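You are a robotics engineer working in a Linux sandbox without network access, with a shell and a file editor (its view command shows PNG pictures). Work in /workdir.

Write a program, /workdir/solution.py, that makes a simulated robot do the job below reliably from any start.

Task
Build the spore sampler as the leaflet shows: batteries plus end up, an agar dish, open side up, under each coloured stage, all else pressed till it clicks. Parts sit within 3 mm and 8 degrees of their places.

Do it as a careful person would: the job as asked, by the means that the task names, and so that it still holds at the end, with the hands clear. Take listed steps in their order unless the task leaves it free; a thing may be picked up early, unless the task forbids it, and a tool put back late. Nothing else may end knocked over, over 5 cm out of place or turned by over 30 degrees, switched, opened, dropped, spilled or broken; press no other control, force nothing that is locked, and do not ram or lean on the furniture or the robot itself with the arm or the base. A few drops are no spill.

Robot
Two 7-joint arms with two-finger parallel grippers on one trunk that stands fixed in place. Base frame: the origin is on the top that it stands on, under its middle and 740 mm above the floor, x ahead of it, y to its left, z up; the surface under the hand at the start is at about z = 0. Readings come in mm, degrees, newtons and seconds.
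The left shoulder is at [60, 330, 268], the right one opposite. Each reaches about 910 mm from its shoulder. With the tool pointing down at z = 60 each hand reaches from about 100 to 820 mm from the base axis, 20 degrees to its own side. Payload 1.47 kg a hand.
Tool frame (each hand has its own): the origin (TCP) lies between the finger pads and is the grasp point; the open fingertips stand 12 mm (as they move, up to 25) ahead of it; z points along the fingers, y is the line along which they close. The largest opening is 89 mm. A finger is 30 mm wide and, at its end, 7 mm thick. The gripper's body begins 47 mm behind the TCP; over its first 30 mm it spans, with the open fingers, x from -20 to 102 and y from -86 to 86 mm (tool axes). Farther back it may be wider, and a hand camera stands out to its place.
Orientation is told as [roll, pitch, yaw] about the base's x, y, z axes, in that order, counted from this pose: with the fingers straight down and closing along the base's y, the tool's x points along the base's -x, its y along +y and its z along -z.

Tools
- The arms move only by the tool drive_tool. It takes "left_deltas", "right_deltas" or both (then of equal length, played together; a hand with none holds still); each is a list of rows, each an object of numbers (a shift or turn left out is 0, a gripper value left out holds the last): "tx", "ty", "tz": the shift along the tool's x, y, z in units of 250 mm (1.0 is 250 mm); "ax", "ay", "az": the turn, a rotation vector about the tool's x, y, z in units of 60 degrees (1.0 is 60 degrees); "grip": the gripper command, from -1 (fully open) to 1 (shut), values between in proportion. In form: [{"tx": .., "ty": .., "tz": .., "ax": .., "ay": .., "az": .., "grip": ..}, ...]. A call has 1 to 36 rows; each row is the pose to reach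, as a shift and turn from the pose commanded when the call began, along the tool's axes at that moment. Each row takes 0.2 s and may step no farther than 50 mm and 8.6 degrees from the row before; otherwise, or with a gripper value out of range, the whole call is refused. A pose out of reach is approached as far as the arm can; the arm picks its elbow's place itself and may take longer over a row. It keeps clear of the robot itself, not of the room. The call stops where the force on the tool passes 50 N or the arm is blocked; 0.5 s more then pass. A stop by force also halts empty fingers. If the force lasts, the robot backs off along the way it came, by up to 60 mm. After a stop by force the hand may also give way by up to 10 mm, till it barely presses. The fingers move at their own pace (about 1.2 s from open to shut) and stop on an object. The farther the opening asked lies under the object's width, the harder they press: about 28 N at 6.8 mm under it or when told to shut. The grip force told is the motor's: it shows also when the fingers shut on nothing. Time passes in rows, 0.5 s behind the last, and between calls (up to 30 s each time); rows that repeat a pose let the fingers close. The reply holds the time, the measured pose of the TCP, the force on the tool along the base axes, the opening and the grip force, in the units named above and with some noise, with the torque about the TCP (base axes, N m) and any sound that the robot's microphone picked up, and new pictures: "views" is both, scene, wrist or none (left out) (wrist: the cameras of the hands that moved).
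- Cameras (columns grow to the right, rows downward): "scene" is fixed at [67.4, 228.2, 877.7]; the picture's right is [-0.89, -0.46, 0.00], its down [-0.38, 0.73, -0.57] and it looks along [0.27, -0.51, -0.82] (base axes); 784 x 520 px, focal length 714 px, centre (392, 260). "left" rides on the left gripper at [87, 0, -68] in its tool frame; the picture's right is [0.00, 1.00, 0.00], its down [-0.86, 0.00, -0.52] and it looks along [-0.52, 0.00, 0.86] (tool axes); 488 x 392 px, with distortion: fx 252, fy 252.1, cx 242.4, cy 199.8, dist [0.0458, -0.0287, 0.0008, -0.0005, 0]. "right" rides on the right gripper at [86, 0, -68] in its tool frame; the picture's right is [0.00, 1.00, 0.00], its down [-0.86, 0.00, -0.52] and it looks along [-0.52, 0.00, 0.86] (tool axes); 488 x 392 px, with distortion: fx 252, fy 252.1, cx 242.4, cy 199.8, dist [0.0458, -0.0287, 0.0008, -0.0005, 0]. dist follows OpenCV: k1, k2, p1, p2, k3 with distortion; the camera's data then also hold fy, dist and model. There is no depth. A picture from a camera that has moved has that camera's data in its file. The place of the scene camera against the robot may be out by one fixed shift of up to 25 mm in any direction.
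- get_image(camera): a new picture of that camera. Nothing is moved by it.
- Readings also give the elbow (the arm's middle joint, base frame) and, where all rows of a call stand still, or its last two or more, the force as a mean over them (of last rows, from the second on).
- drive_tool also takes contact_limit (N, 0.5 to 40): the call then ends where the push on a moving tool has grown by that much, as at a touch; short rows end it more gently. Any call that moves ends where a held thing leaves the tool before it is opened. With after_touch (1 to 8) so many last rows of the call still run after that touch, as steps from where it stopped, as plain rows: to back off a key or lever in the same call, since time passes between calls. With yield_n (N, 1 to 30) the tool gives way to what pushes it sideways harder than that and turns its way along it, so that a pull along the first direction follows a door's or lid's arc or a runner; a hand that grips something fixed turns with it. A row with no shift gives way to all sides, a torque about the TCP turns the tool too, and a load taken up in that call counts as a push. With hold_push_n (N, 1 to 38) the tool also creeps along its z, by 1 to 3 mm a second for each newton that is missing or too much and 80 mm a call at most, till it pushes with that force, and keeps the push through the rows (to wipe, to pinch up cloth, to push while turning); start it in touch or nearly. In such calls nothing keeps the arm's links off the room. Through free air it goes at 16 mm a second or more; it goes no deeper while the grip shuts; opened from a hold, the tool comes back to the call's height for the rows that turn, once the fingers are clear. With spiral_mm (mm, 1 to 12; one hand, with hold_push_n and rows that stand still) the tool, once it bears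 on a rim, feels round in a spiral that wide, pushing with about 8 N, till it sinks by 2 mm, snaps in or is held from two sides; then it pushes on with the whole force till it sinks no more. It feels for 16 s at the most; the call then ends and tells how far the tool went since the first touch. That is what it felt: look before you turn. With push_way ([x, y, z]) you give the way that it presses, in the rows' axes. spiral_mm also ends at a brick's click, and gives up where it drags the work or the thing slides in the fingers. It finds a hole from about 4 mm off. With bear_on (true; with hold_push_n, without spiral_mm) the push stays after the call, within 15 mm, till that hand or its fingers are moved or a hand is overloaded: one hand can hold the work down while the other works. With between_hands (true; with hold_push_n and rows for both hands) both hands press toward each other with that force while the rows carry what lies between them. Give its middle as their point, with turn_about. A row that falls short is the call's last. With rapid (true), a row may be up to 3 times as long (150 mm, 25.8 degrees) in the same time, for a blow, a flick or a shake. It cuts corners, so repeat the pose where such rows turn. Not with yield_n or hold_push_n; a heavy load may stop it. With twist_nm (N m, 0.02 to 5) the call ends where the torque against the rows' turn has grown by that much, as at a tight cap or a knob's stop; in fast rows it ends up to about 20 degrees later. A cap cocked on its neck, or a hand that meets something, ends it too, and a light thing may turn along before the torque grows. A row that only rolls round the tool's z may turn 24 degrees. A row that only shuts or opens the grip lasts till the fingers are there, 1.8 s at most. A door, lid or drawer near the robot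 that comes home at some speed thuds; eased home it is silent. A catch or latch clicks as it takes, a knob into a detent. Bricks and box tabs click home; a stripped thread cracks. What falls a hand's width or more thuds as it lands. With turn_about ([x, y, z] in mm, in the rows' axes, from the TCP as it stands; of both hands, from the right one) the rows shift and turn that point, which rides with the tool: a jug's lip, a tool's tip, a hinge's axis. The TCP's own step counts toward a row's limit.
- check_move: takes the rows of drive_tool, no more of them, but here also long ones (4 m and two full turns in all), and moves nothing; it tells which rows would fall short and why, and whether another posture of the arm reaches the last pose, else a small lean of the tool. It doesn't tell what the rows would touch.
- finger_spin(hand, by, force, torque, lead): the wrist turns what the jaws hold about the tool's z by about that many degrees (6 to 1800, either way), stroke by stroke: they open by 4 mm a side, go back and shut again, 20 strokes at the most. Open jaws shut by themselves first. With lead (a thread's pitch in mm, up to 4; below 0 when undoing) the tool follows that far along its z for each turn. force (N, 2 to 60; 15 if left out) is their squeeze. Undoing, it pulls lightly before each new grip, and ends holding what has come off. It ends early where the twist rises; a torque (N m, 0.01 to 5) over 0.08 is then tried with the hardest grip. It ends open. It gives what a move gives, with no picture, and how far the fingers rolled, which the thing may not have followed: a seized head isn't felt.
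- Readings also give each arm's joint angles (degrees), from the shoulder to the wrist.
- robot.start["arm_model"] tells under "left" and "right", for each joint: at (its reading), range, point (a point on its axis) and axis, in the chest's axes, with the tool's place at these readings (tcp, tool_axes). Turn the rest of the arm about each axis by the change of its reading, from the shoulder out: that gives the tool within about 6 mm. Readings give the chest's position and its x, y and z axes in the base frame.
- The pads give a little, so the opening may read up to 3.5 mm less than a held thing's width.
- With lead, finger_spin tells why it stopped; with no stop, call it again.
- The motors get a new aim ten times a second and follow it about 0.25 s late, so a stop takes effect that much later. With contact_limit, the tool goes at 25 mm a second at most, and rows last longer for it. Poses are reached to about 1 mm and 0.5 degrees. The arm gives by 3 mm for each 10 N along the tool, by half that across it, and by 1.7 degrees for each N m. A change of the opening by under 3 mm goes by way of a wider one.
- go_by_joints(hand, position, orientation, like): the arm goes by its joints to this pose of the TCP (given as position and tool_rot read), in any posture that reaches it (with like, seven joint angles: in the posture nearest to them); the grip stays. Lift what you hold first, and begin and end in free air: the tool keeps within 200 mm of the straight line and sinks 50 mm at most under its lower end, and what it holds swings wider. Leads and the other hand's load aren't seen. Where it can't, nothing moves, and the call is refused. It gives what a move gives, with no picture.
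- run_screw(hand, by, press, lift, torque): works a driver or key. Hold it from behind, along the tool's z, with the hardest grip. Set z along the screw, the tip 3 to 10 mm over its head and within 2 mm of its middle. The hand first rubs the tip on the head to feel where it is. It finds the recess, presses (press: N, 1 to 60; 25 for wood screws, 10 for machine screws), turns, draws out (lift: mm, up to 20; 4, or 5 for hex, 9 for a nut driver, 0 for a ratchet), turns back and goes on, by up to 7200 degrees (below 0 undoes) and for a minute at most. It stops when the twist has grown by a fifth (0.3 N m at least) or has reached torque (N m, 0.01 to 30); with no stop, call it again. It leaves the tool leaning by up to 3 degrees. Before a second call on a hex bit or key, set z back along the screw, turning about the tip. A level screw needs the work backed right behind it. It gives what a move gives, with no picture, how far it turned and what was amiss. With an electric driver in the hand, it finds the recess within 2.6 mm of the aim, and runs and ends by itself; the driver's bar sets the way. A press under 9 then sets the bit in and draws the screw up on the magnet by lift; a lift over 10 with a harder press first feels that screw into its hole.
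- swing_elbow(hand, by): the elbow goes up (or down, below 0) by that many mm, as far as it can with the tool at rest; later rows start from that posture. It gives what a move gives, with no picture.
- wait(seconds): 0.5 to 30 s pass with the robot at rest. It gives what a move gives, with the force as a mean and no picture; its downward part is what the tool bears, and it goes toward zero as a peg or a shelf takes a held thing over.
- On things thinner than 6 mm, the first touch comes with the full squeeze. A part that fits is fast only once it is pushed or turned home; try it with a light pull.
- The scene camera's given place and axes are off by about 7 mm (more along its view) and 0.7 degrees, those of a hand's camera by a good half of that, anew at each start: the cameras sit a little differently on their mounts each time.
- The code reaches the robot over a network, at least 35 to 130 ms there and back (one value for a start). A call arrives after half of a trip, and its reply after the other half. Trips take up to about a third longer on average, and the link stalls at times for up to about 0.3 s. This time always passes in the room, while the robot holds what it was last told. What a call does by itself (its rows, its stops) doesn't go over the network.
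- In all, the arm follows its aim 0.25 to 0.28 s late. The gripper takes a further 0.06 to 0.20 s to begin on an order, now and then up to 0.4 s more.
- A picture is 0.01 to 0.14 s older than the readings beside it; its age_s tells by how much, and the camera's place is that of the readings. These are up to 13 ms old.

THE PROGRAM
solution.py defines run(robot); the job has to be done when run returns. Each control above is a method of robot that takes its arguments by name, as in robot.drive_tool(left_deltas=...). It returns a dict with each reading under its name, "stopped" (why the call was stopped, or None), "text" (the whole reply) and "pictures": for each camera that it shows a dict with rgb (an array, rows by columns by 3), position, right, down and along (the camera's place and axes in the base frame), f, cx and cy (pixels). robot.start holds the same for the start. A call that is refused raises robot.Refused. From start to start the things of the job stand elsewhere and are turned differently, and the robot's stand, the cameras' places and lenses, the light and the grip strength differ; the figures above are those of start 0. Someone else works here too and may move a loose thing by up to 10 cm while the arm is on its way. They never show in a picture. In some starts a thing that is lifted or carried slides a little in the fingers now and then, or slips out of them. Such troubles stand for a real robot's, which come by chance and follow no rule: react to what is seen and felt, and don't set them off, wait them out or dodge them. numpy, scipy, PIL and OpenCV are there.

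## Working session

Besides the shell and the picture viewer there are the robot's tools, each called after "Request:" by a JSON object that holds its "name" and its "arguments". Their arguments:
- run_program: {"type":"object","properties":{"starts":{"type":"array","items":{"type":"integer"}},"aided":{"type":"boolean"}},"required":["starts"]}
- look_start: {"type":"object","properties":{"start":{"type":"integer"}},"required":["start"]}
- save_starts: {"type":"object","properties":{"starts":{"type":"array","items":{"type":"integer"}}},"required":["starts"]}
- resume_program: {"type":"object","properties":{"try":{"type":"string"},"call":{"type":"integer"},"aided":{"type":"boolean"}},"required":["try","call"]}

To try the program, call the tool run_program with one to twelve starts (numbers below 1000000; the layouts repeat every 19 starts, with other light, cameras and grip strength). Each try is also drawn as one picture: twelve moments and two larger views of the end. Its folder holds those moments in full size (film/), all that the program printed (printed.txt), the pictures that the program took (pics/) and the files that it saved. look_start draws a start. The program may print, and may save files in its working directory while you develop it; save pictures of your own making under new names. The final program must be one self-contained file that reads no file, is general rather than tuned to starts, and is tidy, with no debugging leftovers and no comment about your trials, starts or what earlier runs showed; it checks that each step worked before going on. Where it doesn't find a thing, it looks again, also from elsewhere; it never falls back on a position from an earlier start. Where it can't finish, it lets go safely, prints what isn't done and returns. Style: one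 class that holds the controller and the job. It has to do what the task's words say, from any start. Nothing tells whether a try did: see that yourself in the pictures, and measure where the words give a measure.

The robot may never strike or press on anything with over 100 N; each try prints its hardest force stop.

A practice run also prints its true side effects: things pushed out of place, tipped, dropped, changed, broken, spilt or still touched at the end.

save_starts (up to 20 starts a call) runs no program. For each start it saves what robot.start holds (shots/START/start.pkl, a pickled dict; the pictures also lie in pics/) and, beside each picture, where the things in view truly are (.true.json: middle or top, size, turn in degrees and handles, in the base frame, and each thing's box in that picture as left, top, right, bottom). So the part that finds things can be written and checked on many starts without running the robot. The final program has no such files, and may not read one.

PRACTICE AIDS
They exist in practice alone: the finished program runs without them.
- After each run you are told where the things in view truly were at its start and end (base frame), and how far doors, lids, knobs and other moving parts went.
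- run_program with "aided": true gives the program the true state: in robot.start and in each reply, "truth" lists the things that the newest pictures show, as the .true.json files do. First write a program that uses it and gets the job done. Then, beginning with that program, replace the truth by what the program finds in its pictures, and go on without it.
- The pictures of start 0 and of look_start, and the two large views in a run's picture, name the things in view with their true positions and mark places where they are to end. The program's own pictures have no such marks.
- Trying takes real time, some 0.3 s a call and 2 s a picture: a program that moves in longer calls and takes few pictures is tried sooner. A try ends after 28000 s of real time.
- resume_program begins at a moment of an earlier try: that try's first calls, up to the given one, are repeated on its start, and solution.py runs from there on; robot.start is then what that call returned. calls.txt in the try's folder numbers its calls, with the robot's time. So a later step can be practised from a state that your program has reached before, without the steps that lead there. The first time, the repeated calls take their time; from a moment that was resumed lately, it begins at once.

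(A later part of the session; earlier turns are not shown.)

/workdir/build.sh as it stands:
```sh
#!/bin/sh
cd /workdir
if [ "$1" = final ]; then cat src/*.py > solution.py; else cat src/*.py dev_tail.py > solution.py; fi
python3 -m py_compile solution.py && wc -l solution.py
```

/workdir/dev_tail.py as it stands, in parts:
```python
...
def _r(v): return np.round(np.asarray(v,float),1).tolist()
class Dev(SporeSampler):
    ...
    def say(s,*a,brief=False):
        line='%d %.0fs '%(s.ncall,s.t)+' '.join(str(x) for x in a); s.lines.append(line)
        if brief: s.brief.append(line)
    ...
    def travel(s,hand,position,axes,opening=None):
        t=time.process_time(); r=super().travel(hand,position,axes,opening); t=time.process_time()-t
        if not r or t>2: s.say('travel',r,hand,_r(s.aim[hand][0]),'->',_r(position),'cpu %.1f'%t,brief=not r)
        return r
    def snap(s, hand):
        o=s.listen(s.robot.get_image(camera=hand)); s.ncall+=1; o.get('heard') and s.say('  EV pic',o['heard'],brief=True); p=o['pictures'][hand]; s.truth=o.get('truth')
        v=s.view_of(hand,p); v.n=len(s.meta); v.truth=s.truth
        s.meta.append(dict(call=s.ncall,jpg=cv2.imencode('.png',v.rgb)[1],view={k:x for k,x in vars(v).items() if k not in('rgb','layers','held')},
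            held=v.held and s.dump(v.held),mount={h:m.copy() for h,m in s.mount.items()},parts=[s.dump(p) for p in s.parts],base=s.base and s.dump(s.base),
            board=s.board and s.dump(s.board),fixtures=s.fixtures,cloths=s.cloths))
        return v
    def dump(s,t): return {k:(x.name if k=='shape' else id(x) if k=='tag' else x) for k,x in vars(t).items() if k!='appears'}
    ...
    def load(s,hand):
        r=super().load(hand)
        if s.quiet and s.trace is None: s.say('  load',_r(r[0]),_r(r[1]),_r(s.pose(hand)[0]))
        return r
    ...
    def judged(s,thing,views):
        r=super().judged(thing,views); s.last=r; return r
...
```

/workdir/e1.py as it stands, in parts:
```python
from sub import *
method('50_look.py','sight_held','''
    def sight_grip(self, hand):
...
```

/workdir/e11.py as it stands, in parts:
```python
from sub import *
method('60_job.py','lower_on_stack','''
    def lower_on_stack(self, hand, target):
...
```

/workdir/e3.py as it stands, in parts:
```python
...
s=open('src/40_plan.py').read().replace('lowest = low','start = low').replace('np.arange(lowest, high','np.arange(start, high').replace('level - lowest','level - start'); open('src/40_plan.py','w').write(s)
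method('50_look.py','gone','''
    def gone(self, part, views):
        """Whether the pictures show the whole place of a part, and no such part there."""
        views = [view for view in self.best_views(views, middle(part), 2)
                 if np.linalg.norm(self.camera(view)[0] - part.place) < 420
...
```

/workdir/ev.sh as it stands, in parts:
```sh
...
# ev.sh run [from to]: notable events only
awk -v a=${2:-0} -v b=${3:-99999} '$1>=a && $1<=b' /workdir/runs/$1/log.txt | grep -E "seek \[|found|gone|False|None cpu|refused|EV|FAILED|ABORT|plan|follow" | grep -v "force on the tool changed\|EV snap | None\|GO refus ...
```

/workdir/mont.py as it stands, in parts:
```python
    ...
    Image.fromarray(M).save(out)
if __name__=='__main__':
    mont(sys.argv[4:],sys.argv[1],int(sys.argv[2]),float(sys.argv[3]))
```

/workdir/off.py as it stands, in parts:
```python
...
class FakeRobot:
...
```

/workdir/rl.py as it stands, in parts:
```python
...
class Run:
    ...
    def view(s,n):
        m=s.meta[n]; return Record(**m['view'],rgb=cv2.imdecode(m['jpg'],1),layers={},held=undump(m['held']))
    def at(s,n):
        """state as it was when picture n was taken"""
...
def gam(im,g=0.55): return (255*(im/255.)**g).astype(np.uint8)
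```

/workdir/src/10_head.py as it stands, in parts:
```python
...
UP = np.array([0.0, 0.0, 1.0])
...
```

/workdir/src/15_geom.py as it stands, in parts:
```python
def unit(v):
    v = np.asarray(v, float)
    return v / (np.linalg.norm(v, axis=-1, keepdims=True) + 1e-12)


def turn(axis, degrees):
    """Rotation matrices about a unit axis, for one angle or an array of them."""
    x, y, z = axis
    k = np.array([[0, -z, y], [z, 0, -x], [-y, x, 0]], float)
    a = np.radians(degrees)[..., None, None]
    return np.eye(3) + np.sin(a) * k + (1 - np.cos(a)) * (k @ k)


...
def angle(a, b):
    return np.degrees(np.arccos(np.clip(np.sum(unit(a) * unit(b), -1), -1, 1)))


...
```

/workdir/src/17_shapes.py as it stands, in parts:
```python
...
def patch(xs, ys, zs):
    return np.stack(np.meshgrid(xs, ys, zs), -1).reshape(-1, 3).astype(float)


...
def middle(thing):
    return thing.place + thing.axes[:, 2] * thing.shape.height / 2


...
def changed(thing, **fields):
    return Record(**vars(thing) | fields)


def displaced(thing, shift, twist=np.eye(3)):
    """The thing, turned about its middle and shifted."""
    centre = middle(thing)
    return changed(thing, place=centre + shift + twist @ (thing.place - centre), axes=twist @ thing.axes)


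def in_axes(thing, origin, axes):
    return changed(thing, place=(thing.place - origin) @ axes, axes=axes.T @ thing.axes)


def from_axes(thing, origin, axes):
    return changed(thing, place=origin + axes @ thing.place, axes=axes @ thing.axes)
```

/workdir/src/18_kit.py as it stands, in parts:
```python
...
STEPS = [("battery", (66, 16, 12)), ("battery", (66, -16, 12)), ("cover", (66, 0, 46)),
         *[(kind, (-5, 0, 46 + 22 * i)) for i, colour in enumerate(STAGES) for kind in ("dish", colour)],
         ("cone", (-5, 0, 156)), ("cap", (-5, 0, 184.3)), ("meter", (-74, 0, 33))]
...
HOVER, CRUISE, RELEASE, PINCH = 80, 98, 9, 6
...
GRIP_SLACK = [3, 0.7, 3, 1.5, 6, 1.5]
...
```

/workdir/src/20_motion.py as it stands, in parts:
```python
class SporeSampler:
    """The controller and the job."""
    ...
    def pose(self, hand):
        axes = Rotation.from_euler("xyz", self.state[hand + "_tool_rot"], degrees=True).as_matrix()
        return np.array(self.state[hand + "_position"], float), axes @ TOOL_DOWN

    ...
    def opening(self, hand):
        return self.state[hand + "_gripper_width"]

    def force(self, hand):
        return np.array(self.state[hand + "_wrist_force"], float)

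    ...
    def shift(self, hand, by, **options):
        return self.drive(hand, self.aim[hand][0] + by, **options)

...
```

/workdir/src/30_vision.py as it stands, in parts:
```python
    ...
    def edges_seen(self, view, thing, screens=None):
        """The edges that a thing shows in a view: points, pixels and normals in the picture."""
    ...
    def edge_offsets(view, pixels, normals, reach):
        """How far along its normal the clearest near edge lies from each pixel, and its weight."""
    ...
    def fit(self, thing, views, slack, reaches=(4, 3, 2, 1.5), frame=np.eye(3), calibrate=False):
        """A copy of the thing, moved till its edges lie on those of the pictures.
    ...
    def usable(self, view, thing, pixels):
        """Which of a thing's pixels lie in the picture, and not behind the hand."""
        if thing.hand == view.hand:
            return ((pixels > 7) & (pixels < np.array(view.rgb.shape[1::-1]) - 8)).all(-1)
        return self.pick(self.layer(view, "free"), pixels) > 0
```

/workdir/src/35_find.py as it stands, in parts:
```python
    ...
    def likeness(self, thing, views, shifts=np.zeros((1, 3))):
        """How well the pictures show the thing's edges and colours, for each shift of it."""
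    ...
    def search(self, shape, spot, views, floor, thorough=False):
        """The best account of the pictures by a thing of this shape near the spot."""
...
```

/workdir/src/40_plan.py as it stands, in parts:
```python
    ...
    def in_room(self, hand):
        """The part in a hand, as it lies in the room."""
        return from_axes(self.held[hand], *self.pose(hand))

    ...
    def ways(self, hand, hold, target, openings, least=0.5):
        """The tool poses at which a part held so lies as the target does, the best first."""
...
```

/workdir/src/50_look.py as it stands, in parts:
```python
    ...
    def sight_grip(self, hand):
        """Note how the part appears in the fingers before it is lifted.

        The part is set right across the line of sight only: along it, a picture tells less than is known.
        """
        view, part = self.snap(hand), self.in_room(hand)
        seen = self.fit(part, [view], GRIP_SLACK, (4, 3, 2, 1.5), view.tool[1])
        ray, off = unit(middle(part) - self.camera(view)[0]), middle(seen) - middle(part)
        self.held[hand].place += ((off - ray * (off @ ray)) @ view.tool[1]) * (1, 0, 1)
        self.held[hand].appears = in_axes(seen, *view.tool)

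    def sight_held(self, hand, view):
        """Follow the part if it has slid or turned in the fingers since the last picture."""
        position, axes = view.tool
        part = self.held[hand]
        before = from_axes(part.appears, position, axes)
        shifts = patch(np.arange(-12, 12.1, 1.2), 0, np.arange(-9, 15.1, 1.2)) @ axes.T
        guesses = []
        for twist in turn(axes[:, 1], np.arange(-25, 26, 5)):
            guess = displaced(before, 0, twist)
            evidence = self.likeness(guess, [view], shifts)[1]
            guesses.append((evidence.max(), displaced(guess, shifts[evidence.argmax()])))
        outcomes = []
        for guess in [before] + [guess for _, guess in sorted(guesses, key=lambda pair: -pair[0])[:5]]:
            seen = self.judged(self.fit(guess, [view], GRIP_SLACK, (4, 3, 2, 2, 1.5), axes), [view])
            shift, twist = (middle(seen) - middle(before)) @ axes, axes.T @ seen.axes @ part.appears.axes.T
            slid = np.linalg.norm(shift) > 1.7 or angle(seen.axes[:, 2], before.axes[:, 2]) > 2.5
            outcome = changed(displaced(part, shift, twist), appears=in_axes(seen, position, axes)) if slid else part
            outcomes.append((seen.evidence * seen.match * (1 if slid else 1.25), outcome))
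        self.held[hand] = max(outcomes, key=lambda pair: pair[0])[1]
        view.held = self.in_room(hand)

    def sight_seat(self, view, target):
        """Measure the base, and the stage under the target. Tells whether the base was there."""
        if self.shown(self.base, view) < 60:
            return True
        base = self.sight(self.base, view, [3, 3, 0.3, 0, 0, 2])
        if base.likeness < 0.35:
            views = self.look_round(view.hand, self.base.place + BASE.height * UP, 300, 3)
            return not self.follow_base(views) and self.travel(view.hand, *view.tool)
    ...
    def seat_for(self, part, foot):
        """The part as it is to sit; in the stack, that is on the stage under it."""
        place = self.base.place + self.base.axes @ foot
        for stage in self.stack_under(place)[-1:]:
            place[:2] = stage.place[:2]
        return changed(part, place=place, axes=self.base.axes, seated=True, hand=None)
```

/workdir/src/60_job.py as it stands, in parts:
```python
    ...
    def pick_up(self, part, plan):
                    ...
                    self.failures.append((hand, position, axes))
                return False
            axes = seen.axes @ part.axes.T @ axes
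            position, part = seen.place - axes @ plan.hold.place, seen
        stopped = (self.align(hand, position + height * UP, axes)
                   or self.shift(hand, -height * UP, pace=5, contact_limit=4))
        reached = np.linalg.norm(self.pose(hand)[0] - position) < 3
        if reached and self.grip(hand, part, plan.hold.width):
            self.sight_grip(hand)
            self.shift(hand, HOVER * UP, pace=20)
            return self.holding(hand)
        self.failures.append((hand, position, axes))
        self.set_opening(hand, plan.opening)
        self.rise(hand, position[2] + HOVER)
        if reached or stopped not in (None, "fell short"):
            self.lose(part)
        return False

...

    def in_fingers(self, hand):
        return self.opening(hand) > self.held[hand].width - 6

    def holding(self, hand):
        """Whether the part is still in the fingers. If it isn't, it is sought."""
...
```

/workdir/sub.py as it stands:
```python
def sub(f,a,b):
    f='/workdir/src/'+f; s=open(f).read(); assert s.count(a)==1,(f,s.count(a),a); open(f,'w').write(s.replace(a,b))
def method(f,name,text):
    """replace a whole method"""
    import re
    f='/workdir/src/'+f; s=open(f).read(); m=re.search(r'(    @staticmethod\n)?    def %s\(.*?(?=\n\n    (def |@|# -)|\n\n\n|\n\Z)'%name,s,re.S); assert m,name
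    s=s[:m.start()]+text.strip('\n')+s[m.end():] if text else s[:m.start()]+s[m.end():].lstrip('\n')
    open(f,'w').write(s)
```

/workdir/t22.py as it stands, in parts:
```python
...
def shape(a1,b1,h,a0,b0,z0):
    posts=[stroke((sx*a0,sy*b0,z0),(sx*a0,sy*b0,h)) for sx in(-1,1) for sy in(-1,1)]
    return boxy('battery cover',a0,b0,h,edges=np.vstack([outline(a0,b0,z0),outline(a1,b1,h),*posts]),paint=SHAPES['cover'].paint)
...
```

View /workdir/tmp/a.png

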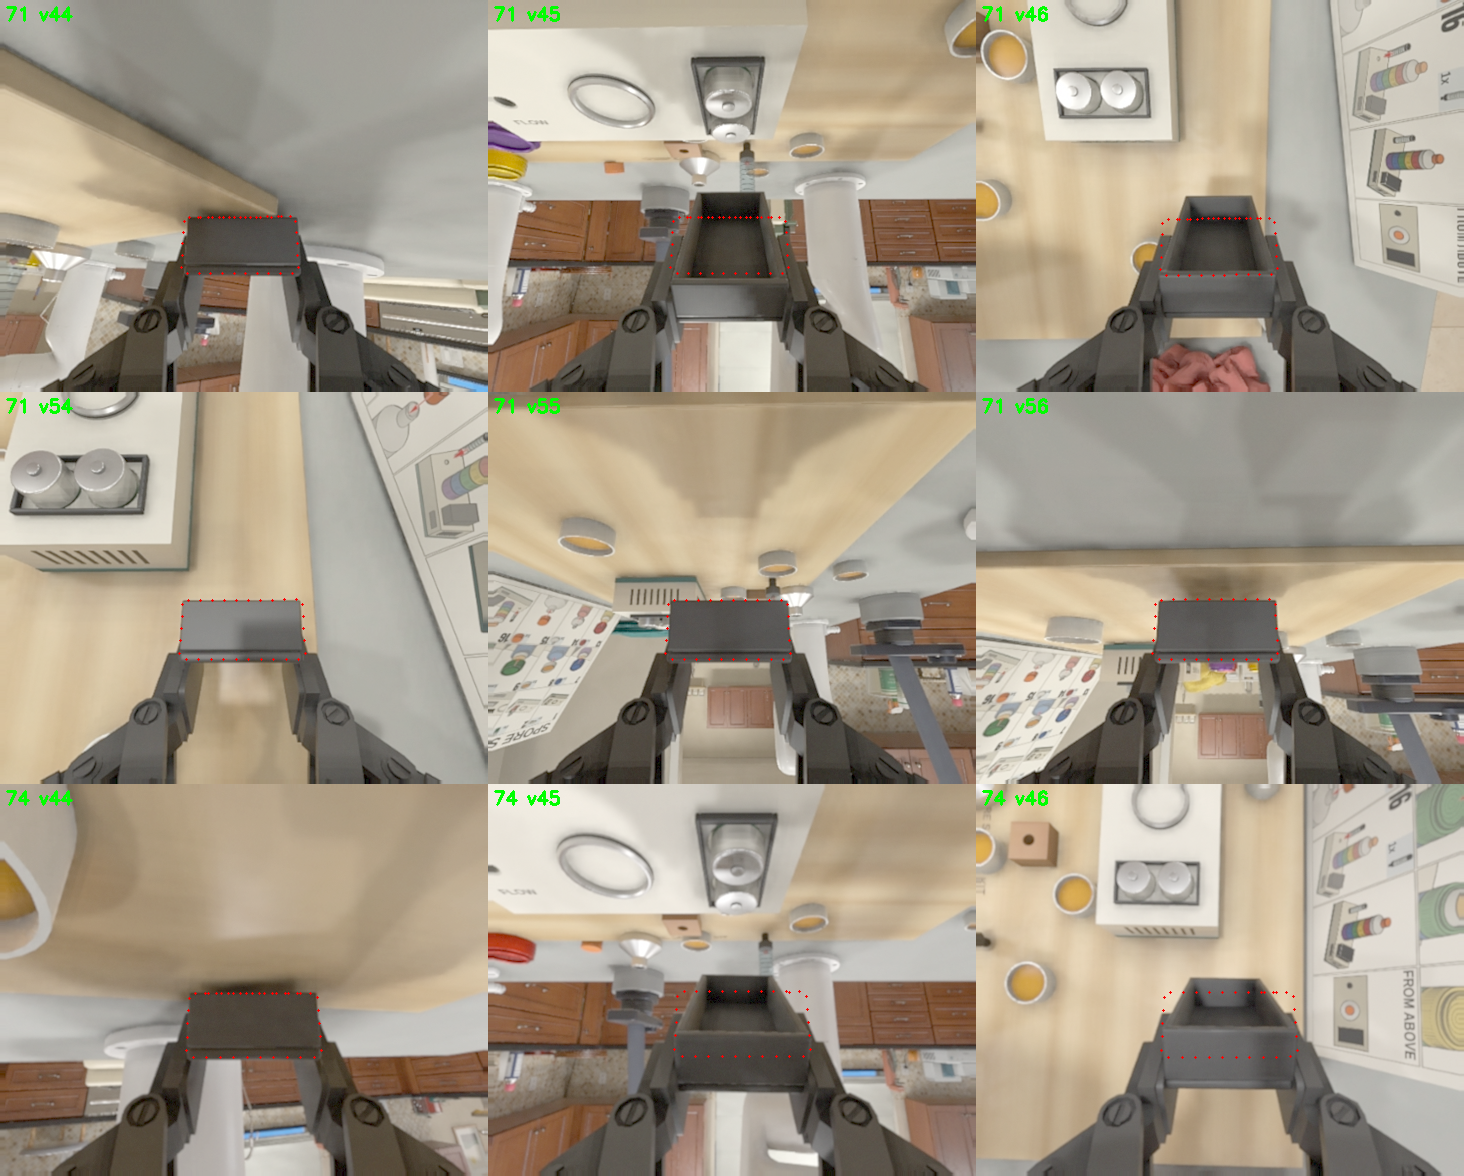

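View /workdir/tmp/b.png

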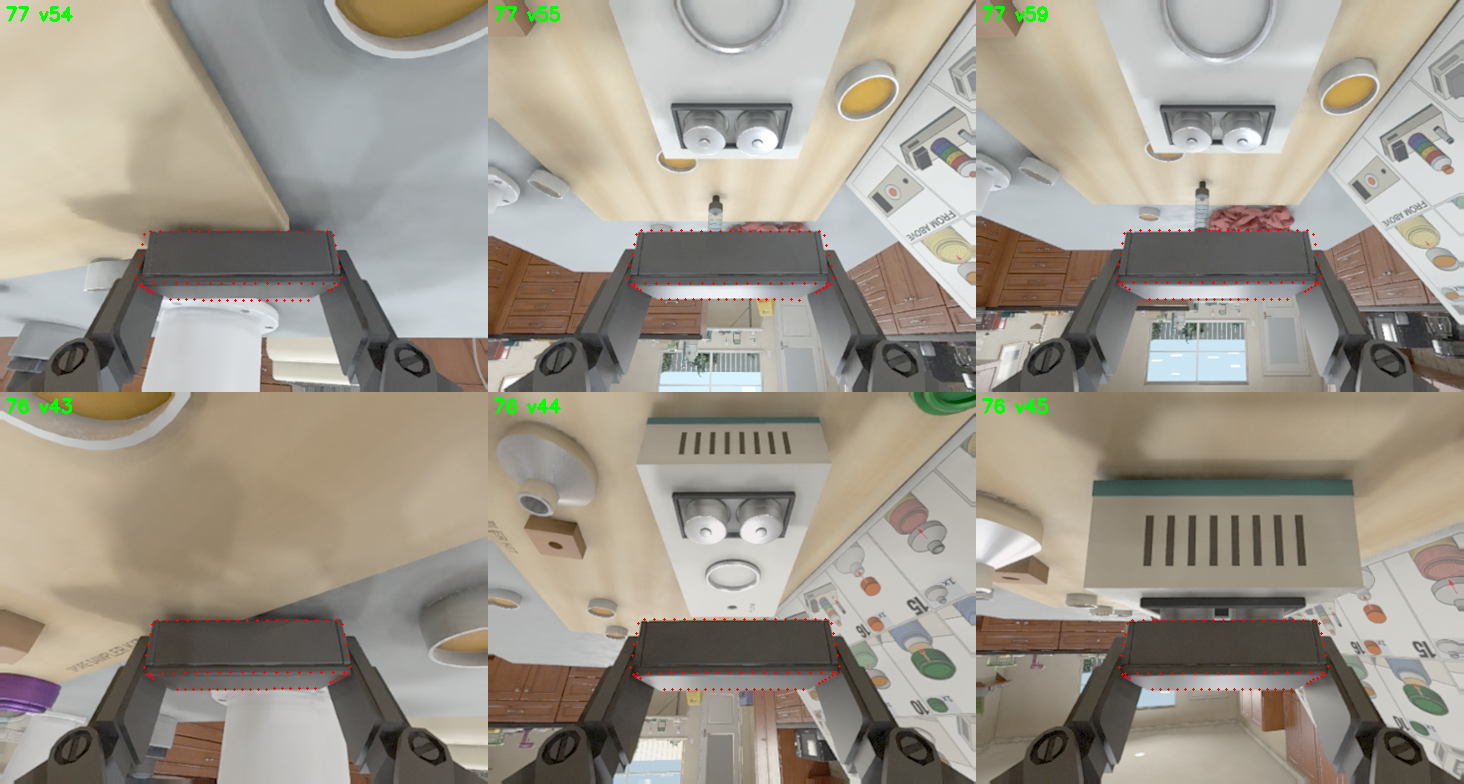

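```bash
cd /workdir; for r in 71 72 73 74 75 76 77 78 79 80 81 82; do echo "--- $r"; grep -E "held v|left the tool" runs/031_start$r/log.txt | grep -v "change \[0.0, 0.0, 0.0\]" | sed 's/, / /g; s/  */ /g; s/ like.*match [0-9.]*//; s/ [0-9]*s / /; s/stopped.*held thing/HT/' | cut -c1-120; done; for r in runs/029_* runs/030_*; do echo "--- $r"; grep -E "held v" $r/log.txt | grep -v "change \[0.0, 0.0, 0.0\]" | sed 's/, / /g; s/  */ /g; s/ like.*match [0-9.]*//; s/ [0-9]*s / /' | cut -c1-140; done | grep -v "^---" | head -50
```

```text
--- 71
103 held v35 battery [376.7 -144.0 97.5] tilt 0.7 change [0.7 0.4 3.5] 0.5 deg
142 held v45 battery cover [395.7 -147.1 121.1] tilt 25.1 change [10.8 0.5 7.0] 25.2 deg
148 held v46 battery cover [479.0 -227.8 131.6] tilt 104.1 change [-8.0 -0.6 -7.3] 14.0 deg
151 held v47 battery cover [478.2 -217.1 60.8] tilt 88.7 change [2.0 -0.4 -1.8] 1.4 deg
186 held v55 battery cover [299.0 -337.4 87.1] tilt 4.4 change [-8.6 -0.4 8.4] 4.3 deg
--- 72
376 held v85 agar dish [390.5 -125.9 199.8] tilt 1.2 change [-1.9 -0.0 2.1] 1.2 deg
379 held v86 agar dish [395.3 -123.9 132.1] tilt 0.7 change [1.9 -0.0 -1.9] 1.0 deg
569 held v120 dust cap [390.6 -126.8 208.9] tilt 4.5 change [-3.6 -0.2 2.5] 4.5 deg
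--- 73
138 held v45 battery cover [405.2 -150.9 48.7] tilt 25.2 change [6.2 0.1 14.5] 25.5 deg
452 EV None | HT left the tool; the commanded pose is now the measured one w 0.0
--- 74
138 held v45 battery cover [384.6 -197.1 139.9] tilt 10.8 change [-10.5 0.2 2.4] 10.9 deg
144 held v46 battery cover [450.0 -286.5 136.7] tilt 105.8 change [17.1 0.2 0.3] 15.7 deg
148 held v47 battery cover [450.0 -298.9 63.8] tilt 90.5 change [2.1 -0.2 -4.3] 0.9 deg
608 held v133 dust cap [394.7 -125.5 273.2] tilt 3.9 change [-0.3 0.2 -0.1] 3.8 deg
--- 75
--- 76
130 held v44 battery cover [397.4 -180.2 129.2] tilt 16.7 change [5.0 0.1 2.9] 16.9 deg
228 EV None | HT left the tool; the commanded pose is now the measured one w 0.1
464 held v106 red stage [416.8 -251.4 218.2] tilt 1.0 change [0.2 0.3 4.1] 1.1 deg
571 held v121 flow meter [434.2 -318.8 118.4] tilt 1.1 change [0.4 0.8 2.7] 0.9 deg
--- 77
164 held v55 battery cover [392.2 -209.7 127.4] tilt 5.3 change [-6.9 0.0 11.7] 5.4 deg
198 held v59 battery cover [393.1 -182.7 135.7] tilt 8.1 change [10.7 -0.2 -9.4] 8.2 deg
501 held v117 agar dish [391.4 -126.6 131.6] tilt 2.8 change [0.1 -0.7 0.9] 2.6 deg
--- 78
323 EV None | HT left the tool; the commanded pose is now the measured one w 0.0
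--- 79
596 held v128 dust cap [393.2 23.2 210.5] tilt 1.6 change [-2.4 0.1 1.3] 1.5 deg
--- 80
138 held v44 battery [236.9 -225.5 85.3] tilt 5.8 change [-0.4 -0.0 7.6] 6.0 deg
513 EV None | HT left the tool; the commanded pose is now the measured one w 0.0
576 EV None | HT left the tool; the commanded pose is now the measured one w 0.0
--- 81
144 held v44 battery [478.2 -294.5 83.6] tilt 7.9 change [1.3 -0.2 7.6] 8.0 deg
453 held v106 agar dish [399.1 -87.9 204.8] tilt 7.9 change [2.1 -0.4 -3.9] 7.6 deg
821 held v157 flow meter [465.4 -70.3 120.5] tilt 1.0 change [-1.5 1.1 1.3] 0.8 deg
--- 82
549 held v118 dust cap [394.4 -124.8 272.1] tilt 4.1 change [-2.7 -0.4 1.8] 4.1 deg
968 EV None | HT left the tool; the commanded pose is now the measured one w 30.7
987 EV None | HT left the tool; the commanded pose is now the measured one w 0.1
162 held v45 agar dish [394.6 -274.7 135.6] tilt 0.7 ERR[1.5 0.3 -0.9] tilt0 change [-1.7 -1.0 -1.4] 0.7 deg
166 held v46 agar dish [393.7 -273.0 64.5] tilt 0.3 ERR[1.8 0.0 0.0] tilt0 change [1.4 0.5 1.6] 0.6 deg
316 held v75 blue stage [394.9 -272.7 90.5] tilt 5.4 ERR[1.3 1.2 2.0] tilt180 change [-1.8 -0.6 -2.2] 5.3 deg
406 held v90 blue stage [420.6 -457.8 89.3] tilt 13.7 ERR[1.5 0.6 0.4] tilt167 change [-1.9 0.3 -1.0] 13.9 deg
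604 held v136 dust cap [453.7 -29.1 271.0] tilt 0.4 ERR[0.7 1.0 -2.1] tilt0 change [-1.7 -0.0 2.0] 0.6 deg
688 held v141 flow meter [461.7 37.8 120.8] tilt 0.0 ERR[-0.3 -0.2 0.2] tilt0 change [-1.3 -1.3 1.2] 0.2 deg
140 held v45 battery cover [386.7 -145.9 150.0] tilt 19.1 change [-15.1 -0.4 -7.2] 19.1 deg
141 held v45 battery cover [402.1 -195.4 129.4] tilt 30.1 change [10.0 -0.6 -3.2] 30.0 deg
145 held v46 battery cover [401.0 -196.1 67.6] tilt 15.4 change [-0.2 -0.1 -6.9] 15.5 deg
152 held v47 battery cover [406.5 -196.2 132.1] tilt 10.2 change [-4.3 0.1 12.6] 10.2 deg
583 held v119 dust cap [393.8 -126.1 271.6] tilt 2.8 ERR[1.2 -0.3 -1.6] tilt0 change [-0.7 0.2 0.6] 2.8 deg
629 held v124 flow meter [392.1 -58.7 120.7] tilt 0.5 ERR[0.4 -0.9 0.1] tilt0 change [-1.7 0.1 1.2] 0.6 deg
413 held v108 yellow stage [394.7 21.8 129.5] tilt 1.3 ERR[1.7 -2.5 -3.0] tilt3 change [-2.7 -0.3 2.6] 1.4 deg
844 held v137 flow meter [391.2 90.2 122.2] tilt 0.2 ERR[-0.7 -0.9 -0.4] tilt0 change [-2.2 -0.8 0.4] 0.2 deg
310 held v91 battery cover [393.4 -187.2 132.3] tilt 0.4 change [-5.1 0.1 6.4] 0.6 deg
318 held v93 battery cover [392.8 -194.7 132.2] tilt 1.3 change [0.9 -0.0 2.2] 1.2 deg
344 held v96 battery cover [473.3 -400.5 22.5] tilt 9.1 change [-4.5 0.2 1.2] 9.2 deg
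539 held v149 purple stage [293.9 19.3 123.3] tilt 95.7 ERR[-2.7 -0.6 4.0] tilt90 change [3.5 -0.2 -6.6] 5.7 deg
566 held v151 purple stage [268.3 -71.2 112.8] tilt 91.7 ERR[-1.2 -0.2 1.4] tilt90 change [-2.1 0.1 3.6] 1.5 deg
105 held v36 battery [297.9 238.4 104.0] tilt 90.6 ERR[-1.2 -0.8 0.7] tilt90 change [0.8 0.5 -1.9] 0.6 deg
140 held v45 battery [478.7 -308.4 84.1] tilt 6.6 ERR[-0.0 -4.6 -4.2] tilt2 change [0.7 0.1 8.4] 6.6 deg
210 held v64 battery [305.2 240.2 82.5] tilt 7.2 ERR[4.1 0.6 -6.8] tilt0 change [-0.5 0.0 8.1] 7.3 deg
337 held v99 battery cover [302.6 239.0 111.7] tilt 88.9 change [2.7 0.9 -3.8] 1.1 deg
389 held v112 battery cover [388.3 208.3 18.3] tilt 1.1 change [-0.9 -0.0 1.7] 1.2 deg
424 held v120 battery cover [304.6 239.0 112.3] tilt 93.3 change [2.9 0.5 -4.7] 3.2 deg
469 held v131 battery cover [327.8 -103.1 136.5] tilt 0.9 change [1.3 -0.0 -1.4] 0.8 deg
515 held v141 battery cover [304.8 239.7 112.0] tilt 93.2 change [3.3 0.1 -5.7] 3.2 deg
274 held v86 battery cover [389.3 -299.3 94.9] tilt 63.1 change [-7.4 0.1 18.0] 26.9 deg
278 held v87 battery cover [387.8 -313.4 50.1] tilt 107.1 change [3.0 -0.1 -8.9] 17.2 deg
332 held v102 battery cover [392.0 -186.3 143.9] tilt 21.1 change [-13.4 0.0 3.6] 21.1 deg
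338 held v103 battery cover [447.6 -306.0 127.2] tilt 111.1 change [13.5 0.2 -6.3] 20.9 deg
342 held v104 battery cover [446.9 -310.3 34.3] tilt 90.0 change [-4.1 -0.2 6.5] 0.2 deg
376 held v112 battery cover [393.4 -183.3 144.0] tilt 4.2 change [-15.9 -0.1 10.1] 4.1 deg
383 held v113 battery cover [446.3 -309.9 105.1] tilt 83.8 change [-5.3 0.0 3.2] 6.2 deg
418 held v122 battery cover [393.1 -182.5 142.6] tilt 4.4 change [-14.6 0.2 9.8] 4.3 deg
437 held v125 battery cover [448.2 -308.2 104.8] tilt 83.9 change [-6.1 0.0 2.8] 6.2 deg
488 held v140 battery cover [448.4 -312.1 97.7] tilt 83.5 change [-9.4 0.5 10.1] 6.3 deg
646 held v178 purple stage [238.2 -12.2 118.5] tilt 89.4 ERR[0.7 -0.8 0.7] tilt88 change [1.7 0.9 -0.9] 2.1 deg
681 held v187 purple stage [393.3 -125.5 132.0] tilt 8.4 ERR[2.2 -0.8 -3.7] tilt1 change [1.9 -0.1 2.1] 8.3 deg
683 held v188 purple stage [405.2 -127.7 74.2] tilt 20.3 ERR[9.6 -1.9 3.8] tilt7 change [-13.8 -0.2 4.9] 20.3 deg
687 held v189 purple stage [386.0 -124.0 133.5] tilt 1.5 ERR[3.1 -0.4 -1.0] tilt2 change [6.7 0.0 -2.9] 1.4 deg
691 held v190 purple stage [401.9 -126.4 61.1] tilt 0.4 ERR[12.8 -1.4 -2.4] tilt1 change [-4.5 0.2 8.4] 0.2 deg
699 held v192 purple stage [226.8 -45.4 90.9] tilt 1.5 ERR[2.2 0.7 -0.6] tilt1 change [8.6 -0.1 -8.0] 1.5 deg
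814 held v218 inlet cone [391.9 -125.9 149.9] tilt 0.5 ERR[-1.0 -0.0 -1.1] tilt0 change [-1.6 0.3 6.6] 0.5 deg
105 held v36 battery [240.5 2.0 100.6] tilt 90.4 ERR[1.6 2.1 -1.5] tilt92 change [-1.7 0.7 1.0] 0.5 deg
390 held v152 battery [238.7 2.3 89.3] tilt 0.3 ERR[0.8 2.3 0.2] tilt1 change [-1.4 -1.6 1.7] 0.5 deg
521 held v184 battery cover [369.9 -150.4 97.6] tilt 65.2 ERR[7.6 -0.4 -8.9] tilt89 change [-4.6 -0.1 16.6] 24.7 deg
525 held v185 battery cover [357.3 -148.2 48.2] tilt 108.4 ERR[0.4 -0.3 -7.1] tilt114 change [3.3 0.3 -7.6] 18.4 deg
750 held v230 inlet cone [448.3 -99.9 44.3] tilt 88.9 ERR[0.3 -0.1 -2.3] tilt90 change [-1.8 -0.4 3.4] 1.4 deg
143 held v43 battery [239.2 -350.7 47.1] tilt 0.7 ERR[-0.9 -0.9 -4.0] tilt0 change [-1.8 -0.4 1.1] 0.8 deg
```

```bash
cd /workdir; cat > x6.py <<'E'

class Exp(Dev):
    def take(s,reply):
        r=super().take(reply); h=s.active; s.say('  at',_r(s.pose(h)[0]),_r(s.force(h)),s.opening(h)); s.snap(h); return r
    def build(s):
        h=s.active; part=s.held[h]; s.snap(h)
        for i in range(4): s.shift(h,20*UP,pace=20)
        target=s.seat_for(s.in_room(h),STEPS[2][1]); w=part.width
        way=s.ways(h,part,target,(w,w+RELEASE),-1.5)[0]
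        s.travel(h,way.position+HOVER*UP,way.axes)
E
python3 mkres.py 031_start74 44 x6.py; sed -n 130,140p runs/031_start74/calls.txt
```

```text
call 134
130 255.7 s drive_tool
131 256.5 s drive_tool
132 258.5 s drive_tool
133 260.3 s drive_tool
134 260.4 s get_image
135 261.8 s drive_tool
136 262.6 s drive_tool
137 264.5 s go_by_joints
138 264.6 s get_image
139 267.9 s drive_tool
140 269.7 s drive_tool
```

Request:
{"name": "resume_program", "arguments": {"try": "031_start74", "call": 134}}

```text
start 74: the program ran to its end; ended at 261 s after 13 calls; force stops 0; side effects: sp lid is still touched; picture: runs/033_start74/film.png
truly, at the start (base frame, mm): sampler base middle [393.0, -130.0, 35.0], turned -90.0 degrees; agar dish middle [264.0, -278.0, 17.0], turned 77.0 degrees; agar dish middle [249.0, -489.0, 8.0], turned 133.0 degrees; agar dish middle [485.0, -64.0, 17.0], turned 61.0 degrees; agar dish middle [304.0, -192.0, 17.0], turned 101.0 degrees; agar dish middle [205.0, -148.0, 17.0], turned 100.0 degrees; sampler battery middle [130.0, -226.0, 25.0], turned 47.0 degrees; sampler battery middle [363.0, -426.0, 34.0], turned 33.0 degrees; purple jet stage middle [563.0, 132.0, 14.0], turned 178.0 degrees; blue jet stage middle [468.0, 155.0, 23.0], turned -90.0 degrees; green jet stage middle [479.0, 47.0, 23.0], turned -109.0 degrees; yellow jet stage middle [315.0, 97.0, 23.0], turned 170.0 degrees; red jet stage middle [190.0, 111.0, 23.0], turned 81.0 degrees; inlet cone middle [191.0, -70.0, 29.0], turned 115.0 degrees; dust cap middle [174.0, 8.0, 8.0], turned -62.0 degrees; flow meter middle [211.0, -238.0, 47.0], turned -119.0 degrees
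truly, at the end (base frame, mm): sampler base middle [393.0, -130.0, 35.0], turned -90.0 degrees; agar dish middle [264.0, -278.0, 17.0], turned 77.0 degrees; agar dish middle [249.0, -489.0, 8.0], turned 133.0 degrees; agar dish middle [485.0, -64.0, 17.0], turned 61.0 degrees; agar dish middle [304.0, -192.0, 17.0], turned 101.0 degrees; agar dish middle [205.0, -148.0, 17.0], turned 100.0 degrees; sampler battery middle [377.0, -197.0, 46.0], turned 31.0 degrees; sampler battery middle [410.0, -196.0, 46.0], turned 98.0 degrees; purple jet stage middle [563.0, 132.0, 14.0], turned 178.0 degrees; blue jet stage middle [468.0, 155.0, 23.0], turned -90.0 degrees; green jet stage middle [479.0, 47.0, 23.0], turned -110.0 degrees; yellow jet stage middle [315.0, 97.0, 23.0], turned 170.0 degrees; red jet stage middle [190.0, 111.0, 23.0], turned 81.0 degrees; inlet cone middle [191.0, -70.0, 29.0], turned 115.0 degrees; dust cap middle [174.0, 8.0, 8.0], turned -62.0 degrees; flow meter middle [211.0, -238.0, 47.0], turned -119.0 degrees
```

```bash
cd /workdir; cat runs/033_start74/log.txt; python3 - <<'E'
from rl import *
R=Run('033_start74'); ims=[gam(R.view(n).rgb,0.5) for n in range(len(R.meta))]
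ims+=[ims[0]*0]*(-len(ims)%4)
cv2.imwrite('tmp/a.png',cv2.resize(np.vstack([np.hstack(ims[i:i+4]) for i in range(0,len(ims),4)]),None,fx=0.7,fy=0.7)[...,::-1])
E
```

```text
2 256s   at [190.1, -346.3, 59.1] [2.9, -5.3, -4.1] 43.3
4 256s   at [191.5, -345.3, 79.9] [3.6, -1.8, -2.9] 43.3
6 257s   at [189.2, -345.1, 100.1] [2.4, -2.7, -1.0] 43.3
8 258s   at [188.7, -344.8, 119.7] [1.6, -2.6, -1.6] 43.3
10 259s   at [188.5, -344.5, 140.9] [-0.7, 0.4, 0.3] 43.3
12 261s   at [409.7, -197.1, 165.1] [-0.4, 0.2, 0.7] 43.3
```

View /workdir/tmp/a.png

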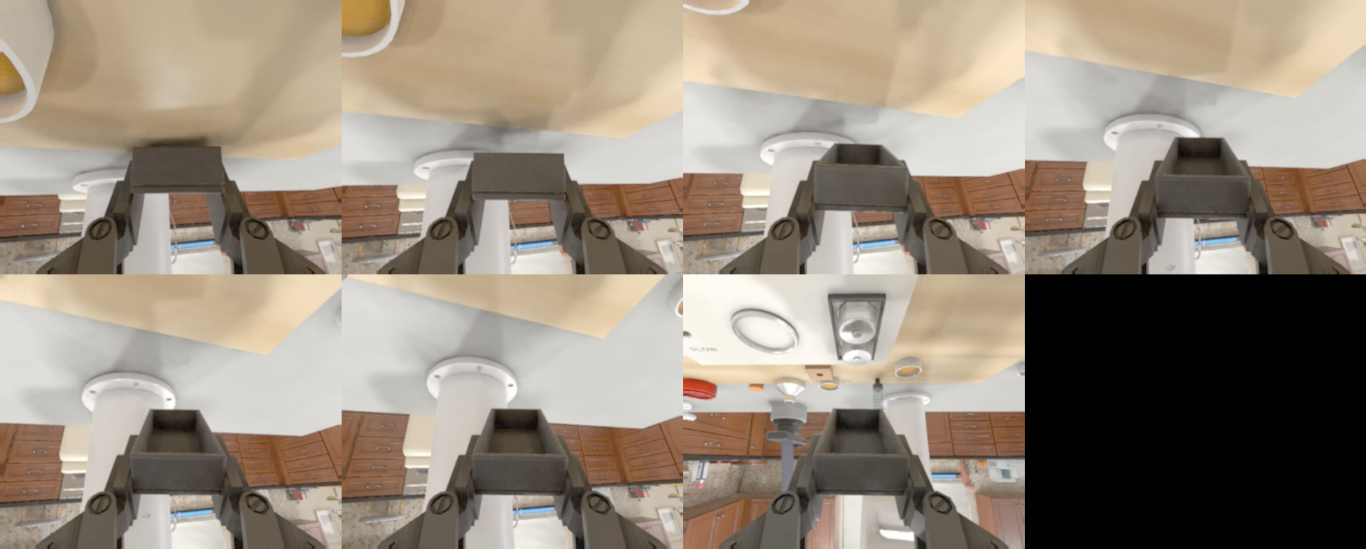

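```bash
cd /workdir; cat > t82.py <<'E'
"""dataset of (grip view, later view) pairs"""
from rl import *
import re,os
out=[]
for d in sorted(glob.glob('runs/03[01]_*')):
    if not os.path.exists(d+'/meta.pkl'): continue
    R=Run(d[5:]); ref=None
    for l in open(d+'/log.txt'):
        m=re.search(r'gripped v(\d+)',l)
        if m: ref=int(m[1]); out.append(dict(run=d[-2:],start=R.start,ref=R.meta[ref],n=ref,later=[]))
        m=re.search(r'held v(\d+).*change (.*)',l)
        if m: out[-1]['later'].append((int(m[1]),R.meta[int(m[1])],m[2]))
print(len(out))
for i in range(0,len(out),40): pickle.dump(out[i:i+40],open('tmp/pairs%d.pkl'%(i//40),'wb'))
E
python3 t82.py; ls -la tmp/pairs*; cat > t83.py <<'E'
from rl import *
def pairs():
    for f in sorted(glob.glob('tmp/pairs*.pkl')):
        for c in pickle.load(open(f,'rb')):
            R=Run.__new__(Run); R.meta={c['n']:c['ref'],**{n:m for n,m,_ in c['later']}}; R.S=SporeSampler(FakeRobot(c['start'])); yield c,R
if __name__=='__main__':
  rows=[]
  for c,R in pairs():
    S,v=R.at(c['n']); h=v.hand; part=S.in_room(h)
    seen=S.fit(part,[v],GRIP_SLACK,(4,3,2,1.5),v.tool[1])
    _,px,nm=S.edges_seen(v,seen); off,w=S.edge_offsets(v,px,nm,1.5)
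    k=S.usable(v,seen,px)&(np.abs(off)<1.2); px=(px+off[:,None]*nm)[k]; nm=nm[k]; w=w[k]*nm[:,1]**2
    for n,m,ch in c['later']:
        u=R.view(n); o2,w2=S.edge_offsets(u,px,nm,1.5)
        a=(w*(w2>0)*(np.abs(o2)<0.6)).sum()/w.sum(); b=(w*w2*(np.abs(o2)<0.6)).sum()/((w*w2).sum()+1e-9)
        rows.append((a,b,w.sum(),c['run'],n,part.shape.name,ch if '0.0, 0.0, 0.0' not in ch else '',round(-u.tool[1][2,0],1)))
  pickle.dump(rows,open('tmp/agree.pkl','wb'))
  rows.sort()
  print(len(rows),np.percentile([r[0] for r in rows],[5,10,25,50,75]))
  for r in rows:
    if r[0]<0.55 or r[6]: print('%.2f %.2f %.0f'%r[:3],*r[3:])
E
python3 t83.py | sed 's/, / /g; s/battery cover/cover/'
```

```text
214
-rw-r--r-- 1 agent agent 26976367 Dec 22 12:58 tmp/pairs0.pkl
-rw-r--r-- 1 agent agent 29440210 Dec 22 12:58 tmp/pairs1.pkl
-rw-r--r-- 1 agent agent 30146680 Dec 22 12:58 tmp/pairs2.pkl
-rw-r--r-- 1 agent agent 28806797 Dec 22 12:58 tmp/pairs3.pkl
-rw-r--r-- 1 agent agent 28350510 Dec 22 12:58 tmp/pairs4.pkl
-rw-r--r-- 1 agent agent  9715453 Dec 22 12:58 tmp/pairs5.pkl
416 [0.55 0.66 0.75 0.84 0.89]
0.00 0.11 12 74 46 cover [17.1 0.2 0.3] 15.7 deg -0.6
0.01 0.88 12 74 45 cover [-10.5 0.2 2.4] 10.9 deg 0.7
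0.09 0.67 12 74 47 cover [2.1 -0.2 -4.3] 0.9 deg -0.3
0.14 0.21 53 76 107 red stage  -0.0
0.14 0.24 53 76 106 red stage [0.2 0.3 4.1] 1.1 deg -0.0
0.14 0.26 35 71 35 battery [0.7 0.4 3.5] 0.5 deg 0.3
0.15 0.44 22 71 45 cover [10.8 0.5 7.0] 25.2 deg 0.7
0.17 0.28 35 71 36 battery  0.3
0.27 0.18 23 76 121 flow meter [0.4 0.8 2.7] 0.9 deg -0.0
0.27 0.26 13 80 39 battery  0.5
0.27 0.66 22 71 47 cover [2.0 -0.4 -1.8] 1.4 deg -0.1
0.29 0.28 13 80 40 battery  0.5
0.33 0.55 22 71 46 cover [-8.0 -0.6 -7.3] 14.0 deg -0.3
0.33 0.29 23 76 122 flow meter  0.0
0.36 0.38 50 82 99 agar dish  -0.0
0.38 0.42 50 82 98 agar dish  -0.0
0.45 0.49 25 68 69 cover  -0.0
0.46 0.67 88 62 99 cover [2.7 0.9 -3.8] 1.1 deg 0.7
0.47 0.75 88 62 100 cover  0.7
0.48 0.46 30 77 117 agar dish [0.1 -0.7 0.9] 2.6 deg 0.9
0.53 0.65 30 74 55 cover  0.5
0.58 0.63 56 62 112 cover [-0.9 -0.0 1.7] 1.2 deg -0.9
0.64 0.77 74 62 141 cover [3.3 0.1 -5.7] 3.2 deg 0.7
0.67 0.79 76 62 120 cover [2.9 0.5 -4.7] 3.2 deg 0.7
0.67 0.68 14 81 44 battery [1.3 -0.2 7.6] 8.0 deg -0.7
0.68 0.67 23 80 44 battery [-0.4 -0.0 7.6] 6.0 deg -0.9
0.69 0.70 25 62 45 battery [0.7 0.1 8.4] 6.6 deg -0.9
0.69 0.85 11 72 120 dust cap [-3.6 -0.2 2.5] 4.5 deg -0.0
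0.71 0.77 42 77 59 cover [10.7 -0.2 -9.4] 8.2 deg 0.6
0.72 0.77 53 68 93 purple stage [0.7 1.0 -1.9] 2.4 deg -0.9
0.73 0.75 57 72 85 agar dish [-1.9 -0.0 2.1] 1.2 deg 0.5
0.74 0.73 29 62 36 battery [0.8 0.5 -1.9] 0.6 deg -0.7
0.75 0.75 57 72 86 agar dish [1.9 -0.0 -1.9] 1.0 deg 0.5
0.75 0.84 15 74 133 dust cap [-0.3 0.2 -0.1] 3.8 deg -0.3
0.76 0.77 58 62 131 cover [1.3 -0.0 -1.4] 0.8 deg -0.9
0.76 0.76 24 62 64 battery [-0.5 0.0 8.1] 7.3 deg -0.9
0.81 0.89 42 77 55 cover [-6.9 0.0 11.7] 5.4 deg 0.5
0.81 0.84 28 81 106 agar dish [2.1 -0.4 -3.9] 7.6 deg -0.5
0.82 0.84 12 79 128 dust cap [-2.4 0.1 1.3] 1.5 deg 0.0
0.84 0.87 43 76 44 cover [5.0 0.1 2.9] 16.9 deg 0.5
0.88 0.99 13 82 118 dust cap [-2.7 -0.4 1.8] 4.1 deg 0.0
0.88 0.99 17 71 55 cover [-8.6 -0.4 8.4] 4.3 deg 0.7
0.89 0.91 23 81 157 flow meter [-1.5 1.1 1.3] 0.8 deg 0.0
```

```bash
cd /workdir; cat > e12.py <<'E'
from sub import *
sub('50_look.py','''        self.held[hand].appears = in_axes(seen, *view.tool)
''','''        self.held[hand].appears = self.appearance(seen, view)

    def appearance(self, part, view):
        """A held part in the tool's axes, with those edges of it in the picture that a slide would shift."""
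        _, pixels, normals = self.edges_seen(view, part)
        offsets, weights = self.edge_offsets(view, pixels, normals, 1.5)
        weights = weights * self.usable(view, part, pixels) * (np.abs(offsets) < 1.2) * normals[:, 1] ** 2
        return changed(in_axes(part, *view.tool), marks=(pixels + offsets[:, None] * normals, normals, weights))
''')
method('50_look.py','sight_held','''
    def sight_held(self, hand, view):
        """Follow the part if it has slid or turned in the fingers since the last picture."""
        position, axes = view.tool
        part = self.held[hand]
        pixels, normals, weights = part.appears.marks
        offsets, clarity = self.edge_offsets(view, pixels, normals, 1.5)
        if weights[(clarity > 0) & (np.abs(offsets) < 0.6)].sum() > 0.42 * weights.sum():
            return
        before = from_axes(part.appears, position, axes)
        shifts = patch(np.arange(-12, 12.1, 1.2), 0, np.arange(-9, 15.1, 1.2)) @ axes.T
        guesses = []
        for twist in turn(axes[:, 1], np.arange(-25, 26, 5)):
            guess = displaced(before, 0, twist)
            evidence = self.likeness(guess, [view], shifts)[1]
            guesses.append((evidence.max(), displaced(guess, shifts[evidence.argmax()])))
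        outcomes = []
        for guess in [before] + [guess for _, guess in sorted(guesses, key=lambda pair: -pair[0])[:5]]:
            seen = self.judged(self.fit(guess, [view], GRIP_SLACK, (4, 3, 2, 2, 1.5), axes), [view])
            shift, twist = (middle(seen) - middle(before)) @ axes, axes.T @ seen.axes @ part.appears.axes.T
            if np.linalg.norm(shift) > 1.7 or angle(seen.axes[:, 2], before.axes[:, 2]) > 2.5:
                slid = changed(displaced(part, shift, twist), appears=self.appearance(seen, view))
                outcomes.append((seen.evidence * seen.match, slid))
            else:
                outcomes.append((1.25 * seen.evidence * seen.match, part))
        self.held[hand] = max(outcomes, key=lambda pair: pair[0])[1]
        view.held = self.in_room(hand)
''')
sub('60_job.py','''            self.sight_grip(hand)
            self.shift(hand, HOVER * UP, pace=20)
            return self.holding(hand)
''','''            self.sight_grip(hand)
            return self.lift(hand)
''')
sub('60_job.py','''    def in_fingers(self, hand):
''','''    def lift(self, hand):
        """Lift the gripped part, off an arm's foot first if it lies against one. Tells whether it came along."""
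        part = self.in_room(hand)
        for arm in self.arms.values():
            out = (part.place + part.shape.hull @ part.axes.T - arm.shoulder) * (1, 1, 0)
            if np.linalg.norm(out, axis=1).min() < 88:
                self.shift(hand, 8 * (unit(out.mean(0)) + UP), pace=5)
        self.shift(hand, HOVER * UP, pace=20)
        return self.holding(hand)

    def in_fingers(self, hand):
''')
E
python3 e12.py; ./build.sh; cat > t84.py <<'E'
"""parts near columns, and their neighbours"""
import json,glob,numpy as np
for L in range(19):
    T={}
    for f in glob.glob('shots/%d/pics/*.true.json'%L):
        d=json.load(open(f)); d=d if isinstance(d,list) else d.get('things',d)
        for t in d: T[(t['name'],tuple(np.round(t['centre'])))]=t
    import pickle
    P=pickle.load(open('tmp/parts%d.pkl'%L,'rb'))
    for n,p,a in P:
        d=min(np.hypot(p[0]-60,p[1]-y) for y in (330,-330))
        if d<135: print(L,n,p.round(),round(d),[(m,(q-p)[:2].round()) for m,q,_ in P if 0<np.linalg.norm(q-p)<85])
E
python3 t84.py
```

```text
1821 solution.py
0 battery cover [ 173. -388.    6.] 127 []
1 agar dish [ 178. -333.    6.] 118 []
2 agar dish [ 127. -251.    0.] 103 []
4 battery [ 190. -298.   12.] 134 []
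8 battery [ 110. -452.    0.] 132 []
9 agar dish [ 148. -247.    0.] 121 []
11 agar dish [ 176. -281.    6.] 126 [('agar dish', array([20., 73.]))]
12 battery [ 193. -335.    9.] 133 []
14 battery cover [ 174. -362.    7.] 119 []
17 battery [ 129. -226.    0.] 125 [('flow meter', array([ 81., -12.]))]
17 battery cover [ 178. -349.    7.] 119 []
```

```bash
cd /workdir; cat > t85.py <<'E'
from t83 import *
for c,R in pairs():
    S,v=R.at(c['n']); h=v.hand; S.snap=lambda h:v; S.sight_grip(h); held=S.held[h]
    for n,m,ch in c['later']:
        S,u=R.at(n); S.held[h]=held; S.sight_held(h,u); b=S.held[h]
        if b is not held: print(c['run'],n,b.shape.name,(middle(b)-middle(held)).round(1),'%.1f'%angle(b.axes[:,2],held.axes[:,2]),'grav',(-u.tool[1][2]).round(1),'| old',ch)
        held=b
E
python3 t85.py; timeout 500 python3 mock.py 14 17 | cut -c1-150
```

```text
71 35 battery [0.6 0.2 3.5] 0.5 grav [ 0.3 -0.   1. ] | old [0.7, 0.4, 3.5] 0.5 deg
71 45 battery cover [ 8.3  0.5 10.9] 25.2 grav [0.7 0.  0.7] | old [10.8, 0.5, 7.0] 25.2 deg
71 46 battery cover [-8.5 -0.7 -4.8] 14.0 grav [-0.3 -0.   0.9] | old [-8.0, -0.6, -7.3] 14.0 deg
74 45 battery cover [-11.8  -0.    3.9] 10.9 grav [0.7 0.  0.7] | old [-10.5, 0.2, 2.4] 10.9 deg
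74 46 battery cover [15.8  0.1  2.9] 15.7 grav [-0.6  0.   0.8] | old [17.1, 0.2, 0.3] 15.7 deg
76 106 red stage [0.5 0.3 4.1] 1.1 grav [-0.  0.  1.] | old [0.2, 0.3, 4.1] 1.1 deg
76 121 flow meter [0.1 0.3 2.7] 0.9 grav [-0. -0.  1.] | old [0.4, 0.8, 2.7] 0.9 deg
L 14 The spore sampler is built.
34 153s views [8, 6, 6, 6]
t 743 calls 462 pics 99 cpu 8
L 17 The spore sampler is built.
34 153s views [8, 6, 6, 6]
t 694 calls 454 pics 91 cpu 7
```

```bash
cd /workdir; ./build.sh; rm -rf tmp/src_v8; cp -r src tmp/src_v8; df -h /workdir | tail -1
```

```text
1821 solution.py
/dev/vda        252G  3.3G   78G   4% /
```

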